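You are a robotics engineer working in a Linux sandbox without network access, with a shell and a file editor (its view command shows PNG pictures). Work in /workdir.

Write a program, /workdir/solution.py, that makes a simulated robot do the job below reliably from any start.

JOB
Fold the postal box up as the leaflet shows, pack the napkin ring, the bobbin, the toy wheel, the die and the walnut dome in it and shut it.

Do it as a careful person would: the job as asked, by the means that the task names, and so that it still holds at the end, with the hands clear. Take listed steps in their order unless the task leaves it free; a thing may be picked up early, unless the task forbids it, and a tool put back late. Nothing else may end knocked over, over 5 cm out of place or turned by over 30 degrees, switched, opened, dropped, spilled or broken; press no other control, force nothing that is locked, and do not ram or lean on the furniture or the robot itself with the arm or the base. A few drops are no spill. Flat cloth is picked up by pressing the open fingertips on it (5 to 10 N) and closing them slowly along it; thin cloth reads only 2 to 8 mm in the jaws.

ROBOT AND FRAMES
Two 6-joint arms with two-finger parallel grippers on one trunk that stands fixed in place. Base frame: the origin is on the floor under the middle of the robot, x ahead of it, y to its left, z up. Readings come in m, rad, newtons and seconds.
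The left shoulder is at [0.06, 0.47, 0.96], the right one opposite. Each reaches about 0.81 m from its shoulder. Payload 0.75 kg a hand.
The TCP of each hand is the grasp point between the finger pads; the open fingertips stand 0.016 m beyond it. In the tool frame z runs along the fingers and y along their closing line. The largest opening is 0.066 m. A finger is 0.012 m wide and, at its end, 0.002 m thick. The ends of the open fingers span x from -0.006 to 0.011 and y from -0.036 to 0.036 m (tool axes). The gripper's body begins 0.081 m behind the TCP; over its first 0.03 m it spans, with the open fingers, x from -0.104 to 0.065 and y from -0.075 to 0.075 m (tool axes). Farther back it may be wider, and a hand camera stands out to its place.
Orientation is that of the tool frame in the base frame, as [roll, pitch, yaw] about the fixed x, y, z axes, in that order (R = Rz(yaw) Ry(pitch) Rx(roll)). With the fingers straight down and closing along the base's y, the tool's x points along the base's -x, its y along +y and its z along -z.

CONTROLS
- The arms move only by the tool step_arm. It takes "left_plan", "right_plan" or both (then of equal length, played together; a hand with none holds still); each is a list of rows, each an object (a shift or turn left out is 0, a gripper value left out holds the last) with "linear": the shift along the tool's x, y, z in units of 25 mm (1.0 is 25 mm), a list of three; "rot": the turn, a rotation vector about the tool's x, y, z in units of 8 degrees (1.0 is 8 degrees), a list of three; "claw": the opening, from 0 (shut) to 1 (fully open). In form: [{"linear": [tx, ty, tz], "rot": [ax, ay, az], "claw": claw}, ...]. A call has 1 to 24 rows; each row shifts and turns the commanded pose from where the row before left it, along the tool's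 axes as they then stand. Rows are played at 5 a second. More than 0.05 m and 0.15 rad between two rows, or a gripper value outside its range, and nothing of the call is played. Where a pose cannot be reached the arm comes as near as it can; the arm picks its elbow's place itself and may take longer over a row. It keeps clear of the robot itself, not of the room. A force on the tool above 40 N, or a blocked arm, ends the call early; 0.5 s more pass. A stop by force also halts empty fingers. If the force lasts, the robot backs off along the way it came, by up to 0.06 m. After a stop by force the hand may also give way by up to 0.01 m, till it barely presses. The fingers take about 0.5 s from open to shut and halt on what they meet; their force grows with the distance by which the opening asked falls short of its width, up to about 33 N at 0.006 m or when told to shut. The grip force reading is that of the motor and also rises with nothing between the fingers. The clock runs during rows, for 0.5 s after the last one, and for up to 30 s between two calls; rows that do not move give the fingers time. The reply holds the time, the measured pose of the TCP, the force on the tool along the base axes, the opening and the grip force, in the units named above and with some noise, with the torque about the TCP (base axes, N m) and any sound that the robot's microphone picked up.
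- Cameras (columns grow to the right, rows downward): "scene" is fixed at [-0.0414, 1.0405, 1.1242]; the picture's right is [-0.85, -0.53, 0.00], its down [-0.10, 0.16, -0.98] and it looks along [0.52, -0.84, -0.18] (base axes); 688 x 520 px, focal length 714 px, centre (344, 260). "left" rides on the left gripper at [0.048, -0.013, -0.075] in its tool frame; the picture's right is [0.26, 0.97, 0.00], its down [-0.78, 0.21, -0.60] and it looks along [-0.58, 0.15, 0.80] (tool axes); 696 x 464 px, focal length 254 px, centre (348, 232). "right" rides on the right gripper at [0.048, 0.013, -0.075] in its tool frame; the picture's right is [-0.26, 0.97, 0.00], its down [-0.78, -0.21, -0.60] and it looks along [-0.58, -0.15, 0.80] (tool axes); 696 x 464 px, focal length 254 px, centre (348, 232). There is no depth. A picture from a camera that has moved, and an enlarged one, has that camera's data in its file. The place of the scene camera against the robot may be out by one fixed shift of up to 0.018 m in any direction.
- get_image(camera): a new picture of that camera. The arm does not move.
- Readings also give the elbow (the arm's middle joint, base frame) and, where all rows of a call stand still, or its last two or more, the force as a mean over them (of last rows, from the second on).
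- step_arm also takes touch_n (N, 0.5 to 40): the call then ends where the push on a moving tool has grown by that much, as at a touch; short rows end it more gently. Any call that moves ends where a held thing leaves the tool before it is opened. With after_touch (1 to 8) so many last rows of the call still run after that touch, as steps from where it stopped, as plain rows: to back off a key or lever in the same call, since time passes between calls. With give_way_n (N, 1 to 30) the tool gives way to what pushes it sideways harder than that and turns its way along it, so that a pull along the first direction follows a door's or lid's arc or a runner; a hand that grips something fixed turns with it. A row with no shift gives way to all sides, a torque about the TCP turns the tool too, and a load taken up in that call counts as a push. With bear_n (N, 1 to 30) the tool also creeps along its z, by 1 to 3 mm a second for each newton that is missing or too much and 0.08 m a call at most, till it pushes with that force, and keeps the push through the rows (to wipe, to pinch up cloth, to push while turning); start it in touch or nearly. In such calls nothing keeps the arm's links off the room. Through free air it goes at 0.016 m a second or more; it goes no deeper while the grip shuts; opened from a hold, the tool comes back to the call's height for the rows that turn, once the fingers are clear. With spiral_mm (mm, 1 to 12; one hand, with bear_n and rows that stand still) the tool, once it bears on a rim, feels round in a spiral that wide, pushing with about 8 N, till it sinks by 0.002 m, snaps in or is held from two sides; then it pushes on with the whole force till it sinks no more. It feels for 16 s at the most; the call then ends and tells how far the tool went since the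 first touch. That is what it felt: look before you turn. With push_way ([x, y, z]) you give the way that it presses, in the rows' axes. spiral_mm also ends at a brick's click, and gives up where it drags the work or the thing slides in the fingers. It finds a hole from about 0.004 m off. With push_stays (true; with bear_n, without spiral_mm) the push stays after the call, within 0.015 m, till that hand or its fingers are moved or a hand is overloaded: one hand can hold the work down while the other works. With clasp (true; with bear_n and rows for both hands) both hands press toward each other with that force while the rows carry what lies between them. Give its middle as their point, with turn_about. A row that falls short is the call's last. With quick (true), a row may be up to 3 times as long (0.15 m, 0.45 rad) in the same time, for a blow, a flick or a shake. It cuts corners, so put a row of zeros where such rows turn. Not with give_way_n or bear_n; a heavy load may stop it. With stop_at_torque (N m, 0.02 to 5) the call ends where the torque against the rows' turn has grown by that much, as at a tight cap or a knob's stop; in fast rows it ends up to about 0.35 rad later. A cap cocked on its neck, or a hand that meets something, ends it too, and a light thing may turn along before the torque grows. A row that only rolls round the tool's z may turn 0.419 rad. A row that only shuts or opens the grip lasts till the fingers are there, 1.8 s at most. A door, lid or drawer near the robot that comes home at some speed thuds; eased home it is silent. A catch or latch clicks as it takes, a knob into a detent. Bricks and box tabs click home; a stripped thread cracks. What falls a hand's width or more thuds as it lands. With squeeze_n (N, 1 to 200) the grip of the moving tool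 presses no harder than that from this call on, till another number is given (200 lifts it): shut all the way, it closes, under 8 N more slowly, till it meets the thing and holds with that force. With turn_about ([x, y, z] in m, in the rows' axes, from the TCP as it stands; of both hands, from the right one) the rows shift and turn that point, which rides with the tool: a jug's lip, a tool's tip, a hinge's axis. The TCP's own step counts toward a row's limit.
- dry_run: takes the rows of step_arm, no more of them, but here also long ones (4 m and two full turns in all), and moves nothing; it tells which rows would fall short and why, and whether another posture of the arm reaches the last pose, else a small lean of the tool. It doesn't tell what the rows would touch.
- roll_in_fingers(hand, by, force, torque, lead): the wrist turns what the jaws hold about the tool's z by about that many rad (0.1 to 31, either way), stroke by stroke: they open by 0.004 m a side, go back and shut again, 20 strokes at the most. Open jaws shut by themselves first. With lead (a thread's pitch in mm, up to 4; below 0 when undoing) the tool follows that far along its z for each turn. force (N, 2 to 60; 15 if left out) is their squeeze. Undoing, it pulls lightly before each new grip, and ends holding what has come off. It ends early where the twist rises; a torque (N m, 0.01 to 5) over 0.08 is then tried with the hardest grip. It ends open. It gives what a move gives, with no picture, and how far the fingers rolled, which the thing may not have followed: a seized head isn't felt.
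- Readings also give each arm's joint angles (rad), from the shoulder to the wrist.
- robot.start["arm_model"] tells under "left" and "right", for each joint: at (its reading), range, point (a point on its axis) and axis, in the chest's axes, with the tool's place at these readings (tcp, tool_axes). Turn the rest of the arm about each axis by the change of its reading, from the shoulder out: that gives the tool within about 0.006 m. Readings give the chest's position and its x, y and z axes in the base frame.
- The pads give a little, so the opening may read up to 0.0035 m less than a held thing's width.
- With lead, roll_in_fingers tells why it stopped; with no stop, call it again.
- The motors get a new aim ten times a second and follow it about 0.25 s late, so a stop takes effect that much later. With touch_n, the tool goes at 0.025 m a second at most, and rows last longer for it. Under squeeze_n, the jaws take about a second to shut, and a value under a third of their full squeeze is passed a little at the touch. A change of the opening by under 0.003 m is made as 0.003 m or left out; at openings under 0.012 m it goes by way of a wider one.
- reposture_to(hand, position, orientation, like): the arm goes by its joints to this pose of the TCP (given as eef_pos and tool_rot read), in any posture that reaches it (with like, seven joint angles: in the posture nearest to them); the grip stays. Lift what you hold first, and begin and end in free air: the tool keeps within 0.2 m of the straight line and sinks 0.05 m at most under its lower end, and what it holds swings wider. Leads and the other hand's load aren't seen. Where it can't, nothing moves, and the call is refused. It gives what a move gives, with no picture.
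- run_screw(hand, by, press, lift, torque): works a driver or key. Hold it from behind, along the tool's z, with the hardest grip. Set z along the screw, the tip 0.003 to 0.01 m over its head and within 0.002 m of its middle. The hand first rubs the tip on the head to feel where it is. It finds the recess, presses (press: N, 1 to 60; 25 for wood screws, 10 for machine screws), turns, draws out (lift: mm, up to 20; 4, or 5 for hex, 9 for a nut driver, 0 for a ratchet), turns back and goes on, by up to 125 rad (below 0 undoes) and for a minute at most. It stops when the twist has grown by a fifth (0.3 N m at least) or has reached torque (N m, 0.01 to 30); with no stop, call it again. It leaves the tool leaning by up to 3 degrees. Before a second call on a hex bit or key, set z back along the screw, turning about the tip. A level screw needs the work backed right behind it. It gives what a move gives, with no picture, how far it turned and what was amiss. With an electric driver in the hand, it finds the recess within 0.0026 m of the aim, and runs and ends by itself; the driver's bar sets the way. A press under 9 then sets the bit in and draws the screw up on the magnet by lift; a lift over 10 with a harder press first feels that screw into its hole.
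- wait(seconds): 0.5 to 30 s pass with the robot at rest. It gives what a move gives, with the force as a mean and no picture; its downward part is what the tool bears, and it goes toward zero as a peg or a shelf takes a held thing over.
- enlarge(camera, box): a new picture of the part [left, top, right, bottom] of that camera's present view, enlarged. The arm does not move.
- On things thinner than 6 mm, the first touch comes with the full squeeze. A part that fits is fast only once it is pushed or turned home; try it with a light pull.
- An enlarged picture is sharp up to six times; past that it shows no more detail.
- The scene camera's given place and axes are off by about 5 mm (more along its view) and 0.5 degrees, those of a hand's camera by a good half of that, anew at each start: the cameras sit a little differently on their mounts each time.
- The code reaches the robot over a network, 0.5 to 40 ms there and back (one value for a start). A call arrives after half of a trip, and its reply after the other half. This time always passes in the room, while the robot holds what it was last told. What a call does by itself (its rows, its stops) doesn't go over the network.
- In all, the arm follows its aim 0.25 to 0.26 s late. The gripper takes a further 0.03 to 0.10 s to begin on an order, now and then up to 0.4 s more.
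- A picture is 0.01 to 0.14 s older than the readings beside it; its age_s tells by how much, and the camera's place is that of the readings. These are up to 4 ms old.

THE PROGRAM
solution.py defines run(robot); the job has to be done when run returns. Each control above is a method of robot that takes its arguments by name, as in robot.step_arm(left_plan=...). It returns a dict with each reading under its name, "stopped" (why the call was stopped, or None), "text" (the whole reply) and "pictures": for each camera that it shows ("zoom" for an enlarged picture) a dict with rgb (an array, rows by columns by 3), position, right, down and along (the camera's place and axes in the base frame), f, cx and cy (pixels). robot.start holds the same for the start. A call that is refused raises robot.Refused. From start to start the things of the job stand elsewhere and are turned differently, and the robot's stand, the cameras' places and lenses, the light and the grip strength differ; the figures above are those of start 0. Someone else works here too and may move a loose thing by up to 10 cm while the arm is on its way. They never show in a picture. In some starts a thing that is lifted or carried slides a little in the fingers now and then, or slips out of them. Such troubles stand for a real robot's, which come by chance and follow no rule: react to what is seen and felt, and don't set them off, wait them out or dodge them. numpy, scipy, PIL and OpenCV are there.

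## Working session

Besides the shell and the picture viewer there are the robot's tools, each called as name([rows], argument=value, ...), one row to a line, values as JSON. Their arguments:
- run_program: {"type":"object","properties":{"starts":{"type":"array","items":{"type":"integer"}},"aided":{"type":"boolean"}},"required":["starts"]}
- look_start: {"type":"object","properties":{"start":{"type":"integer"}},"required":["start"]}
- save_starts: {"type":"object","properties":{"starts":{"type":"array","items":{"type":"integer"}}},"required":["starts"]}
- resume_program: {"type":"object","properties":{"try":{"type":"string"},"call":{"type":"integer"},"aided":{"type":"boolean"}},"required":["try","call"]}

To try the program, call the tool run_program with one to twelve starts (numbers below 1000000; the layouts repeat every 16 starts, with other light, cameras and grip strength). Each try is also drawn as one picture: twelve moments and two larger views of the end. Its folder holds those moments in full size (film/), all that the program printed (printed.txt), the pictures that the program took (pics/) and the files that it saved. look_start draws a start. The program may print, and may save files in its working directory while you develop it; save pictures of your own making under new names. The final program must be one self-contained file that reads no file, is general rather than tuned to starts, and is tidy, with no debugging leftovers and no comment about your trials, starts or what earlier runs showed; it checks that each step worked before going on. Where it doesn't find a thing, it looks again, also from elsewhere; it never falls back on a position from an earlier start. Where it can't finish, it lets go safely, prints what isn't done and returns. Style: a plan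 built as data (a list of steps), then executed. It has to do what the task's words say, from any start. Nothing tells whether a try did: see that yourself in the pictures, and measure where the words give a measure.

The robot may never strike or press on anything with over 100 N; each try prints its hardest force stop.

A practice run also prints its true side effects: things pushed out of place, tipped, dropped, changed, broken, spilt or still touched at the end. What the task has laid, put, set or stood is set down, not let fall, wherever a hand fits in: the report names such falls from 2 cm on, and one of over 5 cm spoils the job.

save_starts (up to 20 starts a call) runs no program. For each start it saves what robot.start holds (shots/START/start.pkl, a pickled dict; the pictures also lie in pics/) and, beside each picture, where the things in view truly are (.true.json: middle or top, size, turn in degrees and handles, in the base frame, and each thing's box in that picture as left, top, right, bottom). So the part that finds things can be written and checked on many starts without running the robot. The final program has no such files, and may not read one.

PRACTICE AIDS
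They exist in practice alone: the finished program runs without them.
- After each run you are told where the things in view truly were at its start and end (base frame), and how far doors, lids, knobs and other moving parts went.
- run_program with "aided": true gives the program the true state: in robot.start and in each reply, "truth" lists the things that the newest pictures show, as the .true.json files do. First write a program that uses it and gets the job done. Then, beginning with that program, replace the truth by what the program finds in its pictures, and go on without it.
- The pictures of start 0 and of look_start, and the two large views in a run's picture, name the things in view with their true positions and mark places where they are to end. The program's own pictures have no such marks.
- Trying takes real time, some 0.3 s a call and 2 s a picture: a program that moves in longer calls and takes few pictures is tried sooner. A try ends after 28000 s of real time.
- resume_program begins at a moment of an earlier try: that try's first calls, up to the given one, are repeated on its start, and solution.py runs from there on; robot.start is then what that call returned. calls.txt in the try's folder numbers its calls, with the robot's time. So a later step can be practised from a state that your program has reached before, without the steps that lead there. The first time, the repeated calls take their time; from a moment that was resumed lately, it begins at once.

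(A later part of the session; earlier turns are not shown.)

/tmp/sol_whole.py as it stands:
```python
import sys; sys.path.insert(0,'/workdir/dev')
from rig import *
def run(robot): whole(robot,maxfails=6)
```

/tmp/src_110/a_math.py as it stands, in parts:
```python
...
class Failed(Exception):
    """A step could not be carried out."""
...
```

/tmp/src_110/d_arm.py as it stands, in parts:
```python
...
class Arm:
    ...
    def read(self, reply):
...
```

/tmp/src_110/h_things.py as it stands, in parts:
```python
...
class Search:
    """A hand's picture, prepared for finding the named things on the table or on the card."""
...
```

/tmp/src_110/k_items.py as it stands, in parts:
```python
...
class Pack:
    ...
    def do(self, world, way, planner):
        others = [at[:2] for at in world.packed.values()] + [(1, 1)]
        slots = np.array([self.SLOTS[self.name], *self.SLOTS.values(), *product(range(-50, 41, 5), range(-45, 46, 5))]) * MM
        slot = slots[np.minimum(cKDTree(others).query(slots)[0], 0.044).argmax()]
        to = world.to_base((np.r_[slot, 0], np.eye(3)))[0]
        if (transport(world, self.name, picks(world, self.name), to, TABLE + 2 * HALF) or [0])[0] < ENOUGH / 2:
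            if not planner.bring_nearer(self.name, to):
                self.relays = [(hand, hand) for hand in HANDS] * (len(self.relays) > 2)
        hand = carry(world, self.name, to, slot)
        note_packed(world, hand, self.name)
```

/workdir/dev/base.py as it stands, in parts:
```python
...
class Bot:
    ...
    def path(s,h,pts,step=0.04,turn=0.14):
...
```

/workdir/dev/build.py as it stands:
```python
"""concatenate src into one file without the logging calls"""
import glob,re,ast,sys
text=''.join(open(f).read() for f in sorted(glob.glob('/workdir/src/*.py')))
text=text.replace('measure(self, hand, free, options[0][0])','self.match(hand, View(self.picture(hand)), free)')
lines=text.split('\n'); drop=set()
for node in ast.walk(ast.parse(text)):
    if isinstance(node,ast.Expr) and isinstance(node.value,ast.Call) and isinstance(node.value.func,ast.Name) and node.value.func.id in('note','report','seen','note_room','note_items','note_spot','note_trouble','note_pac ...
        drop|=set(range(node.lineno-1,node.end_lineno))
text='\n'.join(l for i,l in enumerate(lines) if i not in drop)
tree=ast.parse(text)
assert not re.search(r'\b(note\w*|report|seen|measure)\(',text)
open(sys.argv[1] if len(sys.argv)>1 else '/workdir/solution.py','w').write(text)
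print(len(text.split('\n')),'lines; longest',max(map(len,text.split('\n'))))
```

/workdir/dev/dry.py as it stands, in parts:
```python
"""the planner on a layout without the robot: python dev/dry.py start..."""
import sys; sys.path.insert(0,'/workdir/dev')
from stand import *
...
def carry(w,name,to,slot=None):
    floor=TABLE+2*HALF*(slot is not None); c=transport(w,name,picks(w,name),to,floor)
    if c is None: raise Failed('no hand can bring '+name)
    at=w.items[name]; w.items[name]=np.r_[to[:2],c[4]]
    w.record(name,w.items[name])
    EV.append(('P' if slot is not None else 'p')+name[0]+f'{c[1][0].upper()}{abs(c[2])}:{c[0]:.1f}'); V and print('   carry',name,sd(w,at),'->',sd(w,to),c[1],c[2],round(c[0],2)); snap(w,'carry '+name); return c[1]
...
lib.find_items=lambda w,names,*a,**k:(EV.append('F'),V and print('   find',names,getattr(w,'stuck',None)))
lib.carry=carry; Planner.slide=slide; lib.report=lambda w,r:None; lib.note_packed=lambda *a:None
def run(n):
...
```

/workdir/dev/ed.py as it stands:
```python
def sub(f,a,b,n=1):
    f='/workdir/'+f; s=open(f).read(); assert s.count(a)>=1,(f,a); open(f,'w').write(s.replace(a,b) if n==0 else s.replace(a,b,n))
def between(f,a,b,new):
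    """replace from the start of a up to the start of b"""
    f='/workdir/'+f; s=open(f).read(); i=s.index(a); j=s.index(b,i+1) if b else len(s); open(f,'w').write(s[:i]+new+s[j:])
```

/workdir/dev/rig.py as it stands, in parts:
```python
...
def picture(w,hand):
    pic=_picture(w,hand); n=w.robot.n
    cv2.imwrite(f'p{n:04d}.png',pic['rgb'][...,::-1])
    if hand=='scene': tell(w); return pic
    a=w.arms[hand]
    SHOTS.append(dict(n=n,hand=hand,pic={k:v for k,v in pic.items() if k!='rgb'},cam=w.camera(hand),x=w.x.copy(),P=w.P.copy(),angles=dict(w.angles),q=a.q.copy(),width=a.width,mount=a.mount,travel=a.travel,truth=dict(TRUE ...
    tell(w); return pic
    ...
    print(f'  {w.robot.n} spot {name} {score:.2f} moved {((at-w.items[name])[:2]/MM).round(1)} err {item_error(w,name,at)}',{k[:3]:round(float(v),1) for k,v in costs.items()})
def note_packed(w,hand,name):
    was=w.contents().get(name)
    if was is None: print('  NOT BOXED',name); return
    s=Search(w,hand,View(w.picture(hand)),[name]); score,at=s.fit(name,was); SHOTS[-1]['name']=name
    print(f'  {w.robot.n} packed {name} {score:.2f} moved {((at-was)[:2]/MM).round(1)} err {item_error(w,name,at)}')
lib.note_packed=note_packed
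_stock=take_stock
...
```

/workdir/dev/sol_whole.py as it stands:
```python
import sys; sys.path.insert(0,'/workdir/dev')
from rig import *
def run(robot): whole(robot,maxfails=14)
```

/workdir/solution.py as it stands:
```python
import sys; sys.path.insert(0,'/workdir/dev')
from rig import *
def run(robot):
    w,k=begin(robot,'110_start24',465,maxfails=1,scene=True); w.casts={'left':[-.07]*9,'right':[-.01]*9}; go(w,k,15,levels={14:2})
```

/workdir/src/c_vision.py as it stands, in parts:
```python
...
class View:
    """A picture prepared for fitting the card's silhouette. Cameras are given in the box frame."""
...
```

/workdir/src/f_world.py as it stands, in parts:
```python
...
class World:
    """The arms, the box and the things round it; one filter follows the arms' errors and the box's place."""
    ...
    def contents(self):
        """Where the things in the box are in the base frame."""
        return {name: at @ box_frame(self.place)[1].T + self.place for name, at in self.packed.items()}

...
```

```bash
cd /workdir && cat src/f_world.py
```

```text
# ---------------------------------------------------------------- what the robot knows

LOCAL = np.r_[[0.7 * MM] * 3, [0.2 * DEG] * 3]                  # pose error that changes from place to place
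ARM_ERRORS = np.r_[np.array([1.2, 0.6, 0.9, 3.5, 2, 3]) * DEG, [1 * MM] * 3, [2.5 * MM] * 3, LOCAL]
HANDS = ("left", "right")
SIGHT = unit([-0.13, 0, 1])                                     # where a hand camera sees clear of the fingers
ITEMS = {"napkin ring": (42, 28), "bobbin": (34, 32), "toy wheel": (41, 20), "die": (30, 30),
         "walnut dome": (40, 28)}                               # width and height, mm


def arm_covariance(hand):
    """The covariance of an arm's errors. Its joints' offsets turn the hand far more than they shift it."""
    P, J = np.diag(ARM_ERRORS ** 2), forward(hand, np.array([0.7, 0.6, 1.4, 0, 1.1, 0.7]))[2][:3]
    shift = np.c_[J, np.zeros((3, 12))]
    return P - P @ shift.T @ np.linalg.solve(shift @ P @ shift.T + np.eye(3) * (5 * MM) ** 2, shift @ P)


def box_frame(place):
    """Origin and axes of the box frame for a place (x, y, heading), or for many."""
    x, y, heading = np.moveaxis(np.asarray(place, float), -1, 0)
    c, s, zero = np.cos(heading), np.sin(heading), 0 * x
    B = np.stack([np.stack(row, -1) for row in ((c, -s, zero), (s, c, zero), (zero, zero, zero + 1))], -2)
    return np.stack([x, y, zero + TABLE + HALF], -1), B


def rest_pose(hand):
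    return tool_at(np.r_[shoulder(hand)[:2] + (0.22, 0), 1.08], -UP, Y_, 0, OPEN)


def item_solid(name, at, floor=TABLE):
    width, height = np.array(ITEMS[name]) * MM
    radius = width / 2 * (1.35 if name == "die" else 1)
    return block((-radius, -radius, 0), (radius, radius, height), origin=np.r_[at[:2], floor], corner=radius)


def spreads(angles, free, spread):
    """How far each panel may be from where it is believed to be."""
    loose = {NAMES[k] for name in free for k in CARRIED[name]} | {name for name in angles if abs(angles[name]) > 4 * DEG}
    return np.array([spread if name in free else 4 if "ear" in name and PANELS[name]["parent"] in loose else
                     1.2 if name in loose else 0.4 for name in NAMES[1:]]) * DEG


class World:
    """The arms, the box and the things round it; one filter follows the arms' errors and the box's place."""

    def __init__(self, robot):
        self.robot = robot
        self.x = np.zeros(39)
        self.P = block_diag(*map(arm_covariance, HANDS), np.zeros((3, 3)))
        self.arms = {hand: Arm(robot, hand, self.x[18 * k:18 * k + 18]) for k, hand in enumerate(HANDS)}
        self.arms["left"].other, self.arms["right"].other = self.arms["right"], self.arms["left"]
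        self.angles = dict.fromkeys(NAMES[1:], 0.0)
        self.table = None                                       # the top as a solid
        self.fixed = list(ROBOT)                                # solids to keep clear of
        self.items = {}                                         # x, y and turn of each thing that lies on the table
        self.packed = {}                                        # the same of each that lies in the box, box frame
        self.casts = {}                                         # of each camera's pictures

    @property
    def place(self):
        return self.x[36:]

    def to_base(self, pose):
        t, B = box_frame(self.place)
        return (t + B @ pose[0], B @ pose[1], *pose[2:])

    def to_box(self, pose):
        t, B = box_frame(self.place)
        return ((pose[0] - t) @ B, B.T @ pose[1], *pose[2:])

    def point_in_box(self, at):
        t, B = box_frame(self.place)
        return (at - t) @ B

    def boxed(self, at):
        """Whether a place of the table lies between the box's four walls."""
        return self.angles["front wall"] > 60 * DEG and np.abs(self.point_in_box(np.r_[at[:2], 0])[:2]).max() < 0.078

    def disturbed(self, shift=5 * MM, spin=2 * DEG):
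        """The box may have moved by about so much."""
        self.P[36:, 36:] += np.diag([shift, shift, spin]) ** 2

    def record(self, name, at):
        """Record where a thing is, on the table or in the box."""
        self.items[name] = at
        if self.boxed(at):
            self.packed[name] = np.r_[self.point_in_box(self.items.pop(name) * [1, 1, 0])[:2], at[2] - self.place[2]]

    def contents(self):
        """Where the things in the box are in the base frame."""
        return {name: at @ box_frame(self.place)[1].T + self.place for name, at in self.packed.items()}

    def camera(self, hand, pose=None):
        """Where a hand's camera is, or would be at a pose of the tool."""
        arm = self.arms[hand]
        p, R = pose[:2] if pose else arm.pose()
        return p + R @ arm.mount[0], R @ arm.mount[1]

    def picture(self, hand):
        """A new picture with its colour cast, which stays near that camera's usual one."""
        pic, casts = self.robot.get_image(camera=hand)["pictures"][hand], self.casts.setdefault(hand, [])
        casts.append(cast_of(pic))
        return {**pic, "cast": np.clip(casts[-1], np.median(casts) - 0.04, np.median(casts) + 0.04)}

    def fit(self, hand, view, angles, free=(), spread=8):
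        """Fit the card's silhouette in a hand's picture. Gives the fit and what the filter needs to take it in."""
        arm, k = self.arms[hand], 18 * HANDS.index(hand)
        keep, arm.travel, near = np.exp(-arm.travel / 0.7), 0.0, slice(k + 12, k + 18)
        self.x[near] *= keep
        self.P[near] *= keep
        self.P[:, near] *= keep
        self.P[near, near] += np.diag(LOCAL ** 2) * (1 - keep ** 2)
        (p, R), (t, B), c = arm.pose(), box_frame(self.place), self.camera(hand)[0]
        H, lever = np.zeros((6, 39)), np.eye(6)
        lever[:3, 3:] = -skew(c - p)
        H[:, k:k + 6], H[:, near] = lever @ forward(hand, arm.q)[2], lever
        H[:3, k + 6:k + 9], H[:3, k + 9:k + 12] = R, np.eye(3)
        H[0, 36] = H[1, 37] = H[5, 38] = -1
        H[:3, 38] = -cross(UP, c - t)
        H = np.vstack([B.T @ H[:3], B.T @ H[3:]])
        prior = np.diag(np.r_[np.zeros(6), spreads(angles, free, spread)] ** 2)
        prior[:6, :6] = S = H @ self.P @ H.T + np.diag([0.2 * MM] * 3 + [0.05 * DEG] * 3) ** 2
        fit = view.fit(*self.to_box(self.camera(hand)), angles, prior)
        return fit and dict(fit, gain=self.P @ H.T @ np.linalg.inv(S), prior=S)

    def take_in(self, fit):
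        self.x += fit["gain"] @ fit["x"][:6]
        self.P -= fit["gain"] @ (fit["prior"] - fit["cov"][:6, :6]) @ fit["gain"].T
        self.angles = fit["angles"]

    # ---- moves in free air

    def obstacles(self, hand, but=None, arms=True, thick=4 * MM):
        """All solids that this arm has to keep clear of; with no thickness given to the card, the box is left out."""
        t, B = box_frame(self.place)
        solids = [(t + B @ c, B @ R, half, 0) for c, R, half, _ in panel_solids(self.angles, thick)]
        solids = self.fixed + (solids + [item_solid(*item) for item in self.contents().items()]) * (thick > 0)
        solids += [item_solid(name, at) for name, at in self.items.items() if name != but]
        return solids + self.other_arm(hand) * arms

    def other_arm(self, hand):
        other = self.arms[hand].other
        links = link_points(other.hand, other.q, *other.pose())
        return [block(at - 0.035, at + 0.035) for at in links] + hand_solids(*other.pose(), other.width)

    def crowded(self, hand, pose):
        """Whether the other arm is in the way of a hand that goes to this pose."""
        return distance(placed(BODY, *pose[:2]), self.other_arm(hand)).min() < 0.05

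    def gaps(self, hand, p, R, opening):
        """How far the arm stays from everything at each of these tool poses."""
        solids = self.obstacles(hand)
        pts = np.concatenate([placed(BODY, p, R), fingers_at(p, R, opening)], -2)
        links = link_points(hand, np.nan_to_num(self.arms[hand].joints_for(p, R)), p, R)
        return np.minimum(np.minimum(distance(pts, solids), pts[..., 2] - TABLE).min(-1),
                          distance(links, solids).min(-1) - 0.035)

    def travel(self, hand, pose):
        """Bring a hand to a pose (p, R, opening) of the base frame, over whatever stands between."""
        arm = self.arms[hand]
        start, end = arm.goal, arm.joints_for(*pose[:2])
        if np.isnan(end).any():
            raise Failed(f"out of the {hand} arm's reach")
        best = None
        for up in (0, 0.12, 0.25, 0.4, 0.6, 0.85):
            for back in (0, 0.35, 0.7)[:3 if up else 1]:
                lift = up * np.array([0, -1, back, 0, 0.3 * back, 0])
                corners = np.array([start, lifted(start, lift), lifted(end, lift), end])
                qs = np.vstack([np.linspace(a, b, int(np.abs(b - a).max() / 0.06) + 2)
                                for a, b in zip(corners, corners[1:])])
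                p, R = (np.array(part) for part in zip(*map(arm.pose, qs)))
                gaps = self.gaps(hand, p, R, max(arm.width, pose[2]))
                ends = np.min([gaps[k] + 0.3 * np.linalg.norm(p - p[k], axis=1) + 0.015 * np.abs(qs - qs[k]).max(1)
                               for k in (0, -1)], 0)
                short = (np.minimum(ends - 3 * MM, 35 * MM) - gaps).max()
                if best is None or short < best[0] - 2 * MM:
                    best = short, gaps.min() - min(gaps[0], gaps[-1], 0), corners[1:]
            if best[0] <= 0:
                break
        if best[1] < -2 * MM:
            raise Failed(f"the {hand} arm has no free way")
        arm.swing(best[2], pose[2])

    def passage(self, hand, name, start, end, lowest, slack=0.0):
        """Poses that carry a thing between two holds, round the raised lid and no higher than need be, to a least height."""
        arm, solids = self.arms[hand], self.obstacles(hand, name, arms=False)
        (p0, R0), (p1, R1), ups = start, end, np.array([15, 30, 46, 62]) * MM
        spin = wrap(np.arctan2(*(R1 @ R0.T)[1::-1, 0]))
        tip0, tip1, ts = p0 + R0 @ TIP, p1 + R1 @ TIP, np.linspace(0, 1, 25)[:, None]
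        side, best = cross(UP, unit(tip1 - tip0 + 1e-6)), (-9, None)
        for bulge, whole in product((0, 0.06, -0.06, 0.12, -0.12, 0.2, -0.2), (0, -np.sign(spin))):
            tips = tip0 + (tip1 - tip0) * ts + side * bulge * np.sin(np.pi * ts)
            R = box_frame(ts * UP * (spin + 2 * np.pi * whole))[1] @ R0
            p = tips - R @ TIP + ups[:, None, None] * UP
            load = tips * [1, 1, 0] + (TABLE + ups[:, None, None] + 0.034) * UP
            gaps = np.min([distance(placed(BODY, p, R), solids).min(2) - 0.012, distance(load, solids) - 0.034,
                           distance(fingers_at(p, R, ITEMS[name][0] * MM), solids).min(2) - 0.005], 0)
            k = np.minimum(gaps, 0.005).argmax(0)
            k[-1] = max(k[-1], np.searchsorted(ups, lowest))
            k = np.max([np.pad(k, 2, "edge")[n:n + len(k)] for n in range(5)], 0), np.arange(len(k))
            q = arm.joints_for(p[k], R)
            if joint_margin(q) > -0.05 - 5 * slack and np.abs(q[-1] - arm.joints_for(p[k][-1], R1)).max() < 0.1:
                score = min(gaps[k].min(), 0.004) - 0.01 * abs(bulge) - 0.002 * abs(whole)
                best = max(best, (score, list(zip(p[k], R))), key=lambda option: option[0])
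            if best[0] > 0.003:
                break
        return best[1] if best[0] > -0.012 - slack else None

    def rest(self, hand):
        """Draw an arm back over the robot's deck."""
        if np.linalg.norm(self.arms[hand].pose()[0] - rest_pose(hand)[0]) > 0.03 and not self.arms[hand].load:
            self.travel(hand, rest_pose(hand))

    def vantages(self, hand, target, reach, tilts, lowest=0.0):
        """Tool poses from which a hand's camera sees a point from so far, with how far the joints have to go."""
        arm = self.arms[hand]
        sights = [leaning(tilt * DEG, level(side * DEG)) for tilt in tilts for side in range(0, 360, 30 if tilt else 360)]
        clear = axes(SIGHT, arm.mount[1][:, 0]).T
        R = np.array([axes(sight, level(yaw * DEG)) @ clear for sight in sights for yaw in range(0, 360, 20)])
        p = target - reach * R @ SIGHT - R @ arm.mount[0]
        q = arm.joints_for(p, R)
        far = (np.abs(q - arm.goal) * [1, 1, 1, 0.5, 0.5, 0.5]).max(1)
        i = np.flatnonzero((joint_margin(q[:, None]) > 0.08) & (p[:, 2] > lowest))
        i = i[self.gaps(hand, p[i], R[i], OPEN) > 0.025] if len(i) else i
        return [((p[k], R[k], OPEN), far[k]) for k in i[np.argsort(far[i])]]

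    # ---- looking at the box

    def explain(self, hand, view, free, spread):
        """The better of two fits: from the believed angles, and from those that cover most of the card."""
        fit = self.fit(hand, view, self.angles, free, spread)
        if free and (spread > 5 or not (fit and fit["sound"])):
            camera = (fit["c"], fit["R"]) if fit and fit["sound"] else self.to_box(self.camera(hand))
            angles = view.scan(*camera, fit["angles"] if fit and fit["sound"] else self.angles, list(free))
            other = self.fit(hand, view, angles, free, 8)
            if other and (not fit or (other["sound"], other["cover"] - 150) > (fit["sound"], fit["cover"])
                          or other["cover"] > 1.12 * fit["cover"] + 300):
                return other
        return fit

    def match(self, hand, view, free=(), spread=8, searches=((0.04, 9), (0.14, 45))):
        """Take in what a picture shows of the box, searching for it if need be. Tells whether it was made out."""
        fit, kept = self.explain(hand, view, free, spread), (self.place.copy(), self.P.copy())
        for span, swing in searches:
            if fit and fit["sound"]:
                break
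            score, place = search_box(view, *self.camera(hand), self.angles, kept[0], span, swing)
            if score > 0.25:
                self.place[:] = place
                self.disturbed(12 * MM, 4 * DEG)
                fit = self.explain(hand, view, free, spread)
                if not (fit and fit["sound"] and fit["count"] > 70):
                    fit, self.place[:], self.P = None, kept[0], kept[1].copy()
        seen(self, hand, fit, free)
        if fit and fit["sound"]:
            self.take_in(fit)
        return bool(fit and fit["sound"])

    def look(self, hand, free=(), held=()):
        """Check and refine the box's place from where the hand is; held are the bodies in its fingers."""
        view, was = View(self.picture(hand)), self.place.copy()
        view.hide(grown(view.drawn(*self.camera(hand), held), 10))
        if not self.match(hand, view, free, 3):
            card, ground = view.cover(*self.to_box(self.camera(hand)), self.angles)
            if ground > 0.2 * card + 1000:
                raise Moved("the box is not where it was")
        if np.linalg.norm((self.place - was) * [1, 1, 0.15]) > 0.022:
            raise Moved("the box has moved")

    def viewpoints(self, hand, free):
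        """Poses to see the box from, first those that tell most about its place and these panels' angles."""
        arm, options, (t, B) = self.arms[hand], [], box_frame(self.place)
        sprung = {**self.angles, "back wall": 45 * DEG, "lid": 25 * DEG}         # a lid that has not stayed shut
        states = [self.angles] + [sprung] * ("lid" in free and bool(self.packed))
        watched = np.isin(EDGE_PANEL, CARRIED[free[-1]] if free else range(8))
        pts = np.vstack([edge_points(angles, watched)[0] for angles in states])
        screens = [((c - t) @ B, B.T @ R, *size) for c, R, *size in self.fixed + self.other_arm(hand)]
        sweep = [block((-0.3, -0.08, 0), (0.1, 0.08, 0.22), B, t)] * ("lid" in free)
        for reach in (0.24, 0.32):
            near = self.vantages(hand, t + B @ pts.mean(0) * 0.8, reach, (0, 18, 36, 52), TABLE + 0.11)
            near = [(pose, far) for pose, far in near if distance(fingers_at(*pose), sweep).min() > 0][:130]
            for pose, far in near[:10] + near[10::3]:
                camera = self.to_box(self.camera(hand, pose))
                options.append((sum(arm.view.doubt(*camera, angles, free, screens) for angles in states) + 0.8 * far, pose))
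        return sorted(options, key=lambda option: option[0])

    def inspect(self, hand, free=()):
        """Measure the box's place and these panels' angles, from elsewhere and with the other hand if need be."""
        tried = []
        for attempt, hand in enumerate([hand, hand, self.arms[hand].other.hand, hand]):
            if attempt:
                self.rest(self.arms[hand].other.hand)
            if attempt == 3:
                self.rest(hand)
                self.search_scene()
            options = [option for option in self.viewpoints(hand, free)
                       if all(np.linalg.norm(option[1][0] - at) > 0.1 for at in tried[-2:] * (attempt < 3))]
            if options:
                self.travel(hand, options[0][1])
                tried.append(options[0][1][0])
                believed = self.angles                          # a view chosen for quite other angles is not trusted
                if measure(self, hand, free, options[0][0]) and (
                        attempt or all(abs(self.angles[name] - believed[name]) < 20 * DEG for name in free)):
                    return
        raise Failed("the box can't be made out")

    def search_scene(self):
        """Find the box anew with the scene camera."""
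        view = View(self.picture("scene"))
        score, place = search_box(view, *stated_camera(view.pic), self.angles, self.place, 0.9, 180)
        if score < 0.2:
            raise Failed("the box is not to be seen")
        self.place[:] = place
        self.disturbed(40 * MM, 8 * DEG)
```

```bash
cd /workdir && cp -r src /tmp/src_113 && python - <<'E'
import sys; sys.path.insert(0,'/workdir/dev')
from ed import *
sub('src/k_items.py','''        hand = carry(world, self.name, to, slot)
        note_packed(world, hand, self.name)
''','''        hand = carry(world, self.name, to, slot)
        at = {**world.items, **world.contents()}[self.name]
        score = Search(world, hand, View(world.picture(hand)), [self.name]).fit(self.name, at)[0]
        note_packed(world, score, self.name)
        if score < 0.35:
            world.packed.pop(self.name, None)
            world.items[self.name] = at
            raise Failed(f"the {self.name} does not show in the box")
''')
between('dev/rig.py','def note_packed(w,hand,name):','lib.note_packed=note_packed','''def note_packed(w,score,name):
    print(f'  {w.robot.n} packed {name} {score:.2f}')
''')
sub('dev/dry.py',"lib.carry=carry;","lib.Search=lambda *a:type('S',(),{'fit':lambda *a:(1,)})(); lib.View=lambda p:None; World.picture=lambda *a:None\nlib.carry=carry;")
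E
sed -n 68,80p dev/rig.py; cat dev/ed.py; python dev/build.py && python -c "import ast;ast.parse(open('solution.py').read())"; head -40 solution.py
```

```text
def note_items(w,fits): print('  items',' '.join(f'{k[:3]} {c:.1f} {s:.2f} {item_error(w,k,at)}' for k,(c,s,at) in fits.items()))
def note_spot(w,name,score,at,costs):
    if SHOTS: SHOTS[-1]['name']=name
    print(f'  {w.robot.n} spot {name} {score:.2f} moved {((at-w.items[name])[:2]/MM).round(1)} err {item_error(w,name,at)}',{k[:3]:round(float(v),1) for k,v in costs.items()})
def note_packed(w,score,name):
    print(f'  {w.robot.n} packed {name} {score:.2f}')
lib.note_packed=note_packed
_stock=take_stock
def counted_stock(w,step):
    OPT['fails']=OPT.get('fails',0)+1
    if OPT['fails']>OPT.get('maxfails',2): raise SystemExit
    _stock(w,step)
def note_trouble(w,e):
def sub(f,a,b,n=1):
    f='/workdir/'+f; s=open(f).read(); assert s.count(a)>=1,(f,a); open(f,'w').write(s.replace(a,b) if n==0 else s.replace(a,b,n))
def between(f,a,b,new):
    """replace from the start of a up to the start of b"""
    f='/workdir/'+f; s=open(f).read(); i=s.index(a); j=s.index(b,i+1) if b else len(s); open(f,'w').write(s[:i]+new+s[j:])
3073 lines; longest 135
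import re
from contextlib import suppress
from copy import copy
from itertools import product

import cv2
import numpy as np
from scipy.linalg import block_diag
from scipy.optimize import least_squares, linear_sum_assignment
from scipy.spatial import cKDTree
from scipy.spatial.distance import cdist
from scipy.spatial.transform import Rotation

MM = 1e-3
DEG = np.pi / 180
X_, Y_, UP = np.eye(3)
TABLE = 0.74                    # height of the table top
HALF = 1.5 * MM                 # half the thickness of the card


class Failed(Exception):
    """A step could not be carried out."""

    weight = 1.0                # how much of a try it uses up


class Stopped(Failed):
    """A move was stopped by a force on the tool."""

    weight = 0.5


class Moved(Failed):
    """Something is not where it was last seen, so the step has to be planned anew."""

    weight = 0.25


def cross(a, b):
    return np.array([a[1] * b[2] - a[2] * b[1], a[2] * b[0] - a[0] * b[2], a[0] * b[1] - a[1] * b[0]])
```

run_program(starts=[32,33])

```text
start 32: the program ran to its end; ended at 1879 s after 976 calls; force stops 1, the hardest at 40 N; side effects: none; picture: runs/114_start32/film.png
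truly, at the start (base frame, m): postal box middle [0.539, -0.195, 0.741], turned 179.0 degrees; napkin ring middle [0.47, 0.077, 0.754], turned -84.0 degrees; postal box inside top [0.539, -0.196, 0.743], turned 179.0 degrees; bobbin middle [0.589, 0.221, 0.756], turned -76.0 degrees; toy wheel middle [0.591, 0.071, 0.75], turned -118.0 degrees; die middle [0.695, 0.192, 0.755], turned -42.0 degrees; walnut dome middle [0.663, 0.124, 0.754], turned -111.0 degrees; brass corner pin middle [0.347, 0.433, 0.788], turned -90.0 degrees; brass corner pin middle [0.299, 0.433, 0.788], turned -90.0 degrees; postal box right front ear middle [0.438, -0.083, 0.741], turned to -0.0 degrees (shut 90.0, open 0.0); postal box right side middle [0.436, -0.193, 0.741], turned to 0.0 degrees (shut 90.0, open 0.0); brass corner pin middle [0.347, 0.481, 0.788], turned -90.0 degrees; brass corner pin middle [0.299, 0.481, 0.788], turned -90.0 degrees; walnut bay lid middle [0.46, 0.468, 0.756], turned -90.0 degrees; drilled pin block middle [0.323, 0.457, 0.758], turned -90.0 degrees; postal box right back ear middle [0.434, -0.3, 0.741], turned to 0.0 degrees (shut 90.0, open 0.0)
truly, at the end (base frame, m): postal box middle [0.486, 0.033, 0.741], turned 179.0 degrees; postal box inside top [0.486, 0.032, 0.743], turned 179.0 degrees; brass corner pin middle [0.299, 0.481, 0.788], turned -90.0 degrees; brass corner pin middle [0.299, 0.433, 0.788], turned -90.0 degrees; brass corner pin middle [0.347, 0.481, 0.788], turned -90.0 degrees; brass corner pin middle [0.347, 0.433, 0.788], turned -90.0 degrees; drilled pin block middle [0.323, 0.457, 0.758], turned -90.0 degrees; cross divider middle [0.28, 0.602, 0.771], turned -90.0 degrees; cross divider middle [0.328, 0.602, 0.771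], turned -90.0 degrees; cross divider middle [0.376, 0.602, 0.771], turned -90.0 degrees; small slotted board middle [0.328, 0.603, 0.749], turned -90.0 degrees; walnut bay lid middle [0.46, 0.468, 0.756], turned -90.0 degrees; pine bay lid middle [0.46, 0.608, 0.756], turned -90.0 degrees; pine bay lid middle [0.546, 0.468, 0.756], turned -90.0 degrees
truly, parts that move: postal box right front ear turns from 90 (shut) to 0 (open) degrees: -0 at the start, -37.9 to 169.7 on the way, 89.5 at the end; postal box right side turns from 90 (shut) to 0 (open) degrees: 0 at the start, 0 to 151.3 on the way, 89.6 at the end; postal box right back ear turns from 90 (shut) to 0 (open) degrees: 0 at the start, -38.3 to 171.2 on the way, 89.6 at the end; postal box front wall turns from 90 (shut) to 0 (open) degrees: -0 at the start, -3.5 to 90.7 on the way, 89.4 at the end; postal box back wall turns from 90 (shut) to 0 (open) degrees: -0 at the start, -0.9 to 90.6 on the way, 87.2 at the end; postal box inner wall turns from 90 (shut) to 0 (open) degrees: 0 at the start, 0 to 154.4 on the way, 98.4 at the end; postal box wall top turns from 90 (shut) to 0 (open) degrees: 0 at the start, -0.3 to 81.5 on the way, 80.5 at the end; postal box left front ear turns from 90 (shut) to 0 (open) degrees: -0 at the start, -44.4 to 169.8 on the way, 89.5 at the end
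Trying to fold the inner wall to 74 degrees: a move of the right arm was stopped in row 4 (right hand): the force on the tool passed its limit at 40 N (the readings are from after the stop); the commanded pose is now the measured one.
The box is folded, packed and shut.

start 33: the program ran to its end; ended at 1866 s after 979 calls; force stops 1, the hardest at 40 N; side effects: none; picture: runs/114_start33/film.png
truly, at the start (base frame, m): postal box middle [0.261, -0.195, 0.741], turned 120.0 degrees; napkin ring middle [0.415, 0.015, 0.754], turned -128.0 degrees; postal box inside top [0.26, -0.195, 0.743], turned 120.0 degrees; bobbin middle [0.496, 0.049, 0.756], turned -125.0 degrees; toy wheel middle [0.463, -0.054, 0.75], turned -127.0 degrees; die middle [0.575, -0.016, 0.755], turned -102.0 degrees; walnut dome middle [0.571, -0.095, 0.754], turned -138.0 degrees; leaflet middle [0.423, -0.413, 0.873], turned -132.0 degrees; postal box right front ear middle [0.306, -0.05, 0.741], turned to -0.0 degrees (shut 90.0, open 0.0); postal box left front ear middle [0.408, -0.229, 0.741], turned to -0.0 degrees (shut 90.0, open 0.0); postal box left side middle [0.313, -0.284, 0.741], turned to 0.0 degrees (shut 90.0, open 0.0); postal box front wall middle [0.356, -0.141, 0.741], turned to -0.0 degrees (shut 90.0, open 0.0); postal box wall top middle [0.377, -0.129, 0.741], turned to -0.0 degrees (shut 90.0, open 0.0); postal box inner wall middle [0.398, -0.117, 0.741], turned to 0.0 degrees (shut 90.0, open 0.0); postal box left back ear middle [0.219, -0.337, 0.741], turned to 0.0 degrees (shut 90.0, open 0.0); postal box right side middle [0.21, -0.105, 0.741], turned to 0.0 degrees (shut 90.0, open 0.0)
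truly, at the end (base frame, m): postal box middle [0.455, 0.011, 0.741], turned 142.0 degrees; postal box inside top [0.454, 0.01, 0.743], turned 142.0 degrees; leaflet middle [0.423, -0.413, 0.873], turned -132.0 degrees; brass corner pin middle [0.518, 0.378, 0.788], turned -135.0 degrees; brass corner pin middle [0.552, 0.344, 0.788], turned -135.0 degrees; brass corner pin middle [0.586, 0.378, 0.788], turned -135.0 degrees; drilled pin block middle [0.552, 0.378, 0.758], turned -135.0 degrees
truly, parts that move: postal box right front ear turns from 90 (shut) to 0 (open) degrees: -0 at the start, -31.5 to 171.1 on the way, 89.5 at the end; postal box left front ear turns from 90 (shut) to 0 (open) degrees: -0 at the start, -30.6 to 172 on the way, 89.5 at the end; postal box left side turns from 90 (shut) to 0 (open) degrees: 0 at the start, 0 to 149.4 on the way, 88.6 at the end; postal box front wall turns from 90 (shut) to 0 (open) degrees: -0 at the start, -2.5 to 91.1 on the way, 89.4 at the end; postal box wall top turns from 90 (shut) to 0 (open) degrees: -0 at the start, -0.2 to 81.5 on the way, 79.2 at the end; postal box inner wall turns from 90 (shut) to 0 (open) degrees: 0 at the start, 0 to 154.5 on the way, 99.7 at the end; postal box left back ear turns from 90 (shut) to 0 (open) degrees: 0 at the start, -31 to 171.8 on the way, 89.6 at the end; postal box right side turns from 90 (shut) to 0 (open) degrees: 0 at the start, 0 to 149.5 on the way, 89.5 at the end
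Trying to fold the left lid wing to 50 degrees: a move of the right arm was stopped in row 1 (right hand): the force on the tool passed its limit at 40 N (the readings are from after the stop); the commanded pose is now the measured one.
The box is folded, packed and shut.
```

View /workdir/runs/114_start32/film.png

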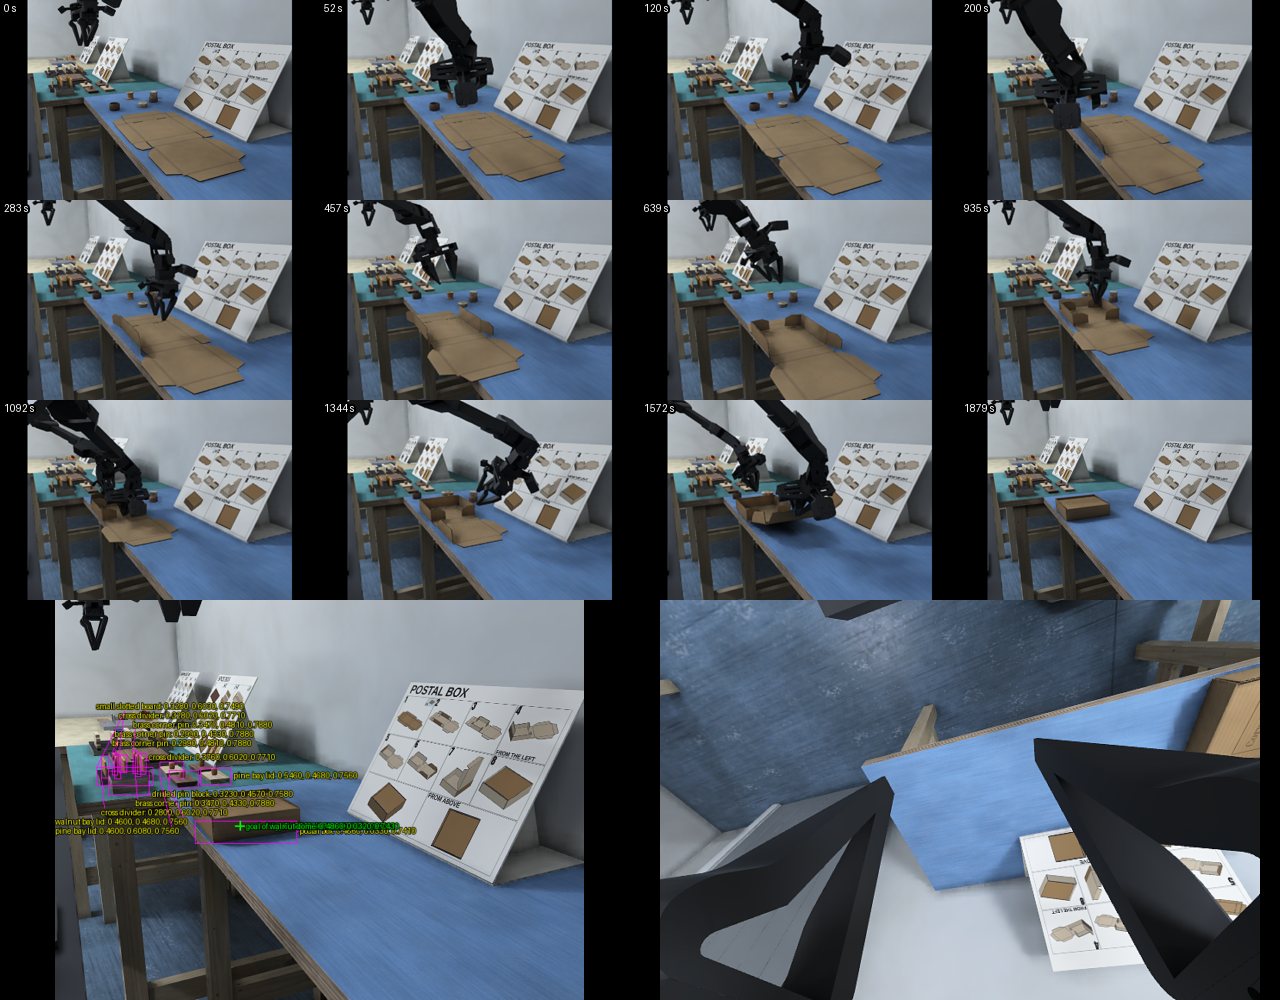

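```bash
cd /workdir; ls runs/114_start32 runs/114_start32/film; cat runs/114_start32/printed.txt | head; cp solution.py /tmp/sol_114.py
```

```text
runs/114_start32:
calls.txt
film
film.png
pics
printed.txt
solution.py

runs/114_start32/film:
00_0s.png
01_52s.png
02_120s.png
03_200s.png
04_283s.png
05_457s.png
06_639s.png
07_935s.png
08_1092s.png
09_1344s.png
10_1572s.png
11_1879s.png
Trying to fold the inner wall to 74 degrees: a move of the right arm was stopped in row 4 (right hand): the force on the tool passed its limit at 40 N (the readings are from after the stop); the commanded pose is now the measured one.
The box is folded, packed and shut.
```

```bash
cd /workdir && cp dev/sol_whole.py solution.py
```

```text
(no output)
```

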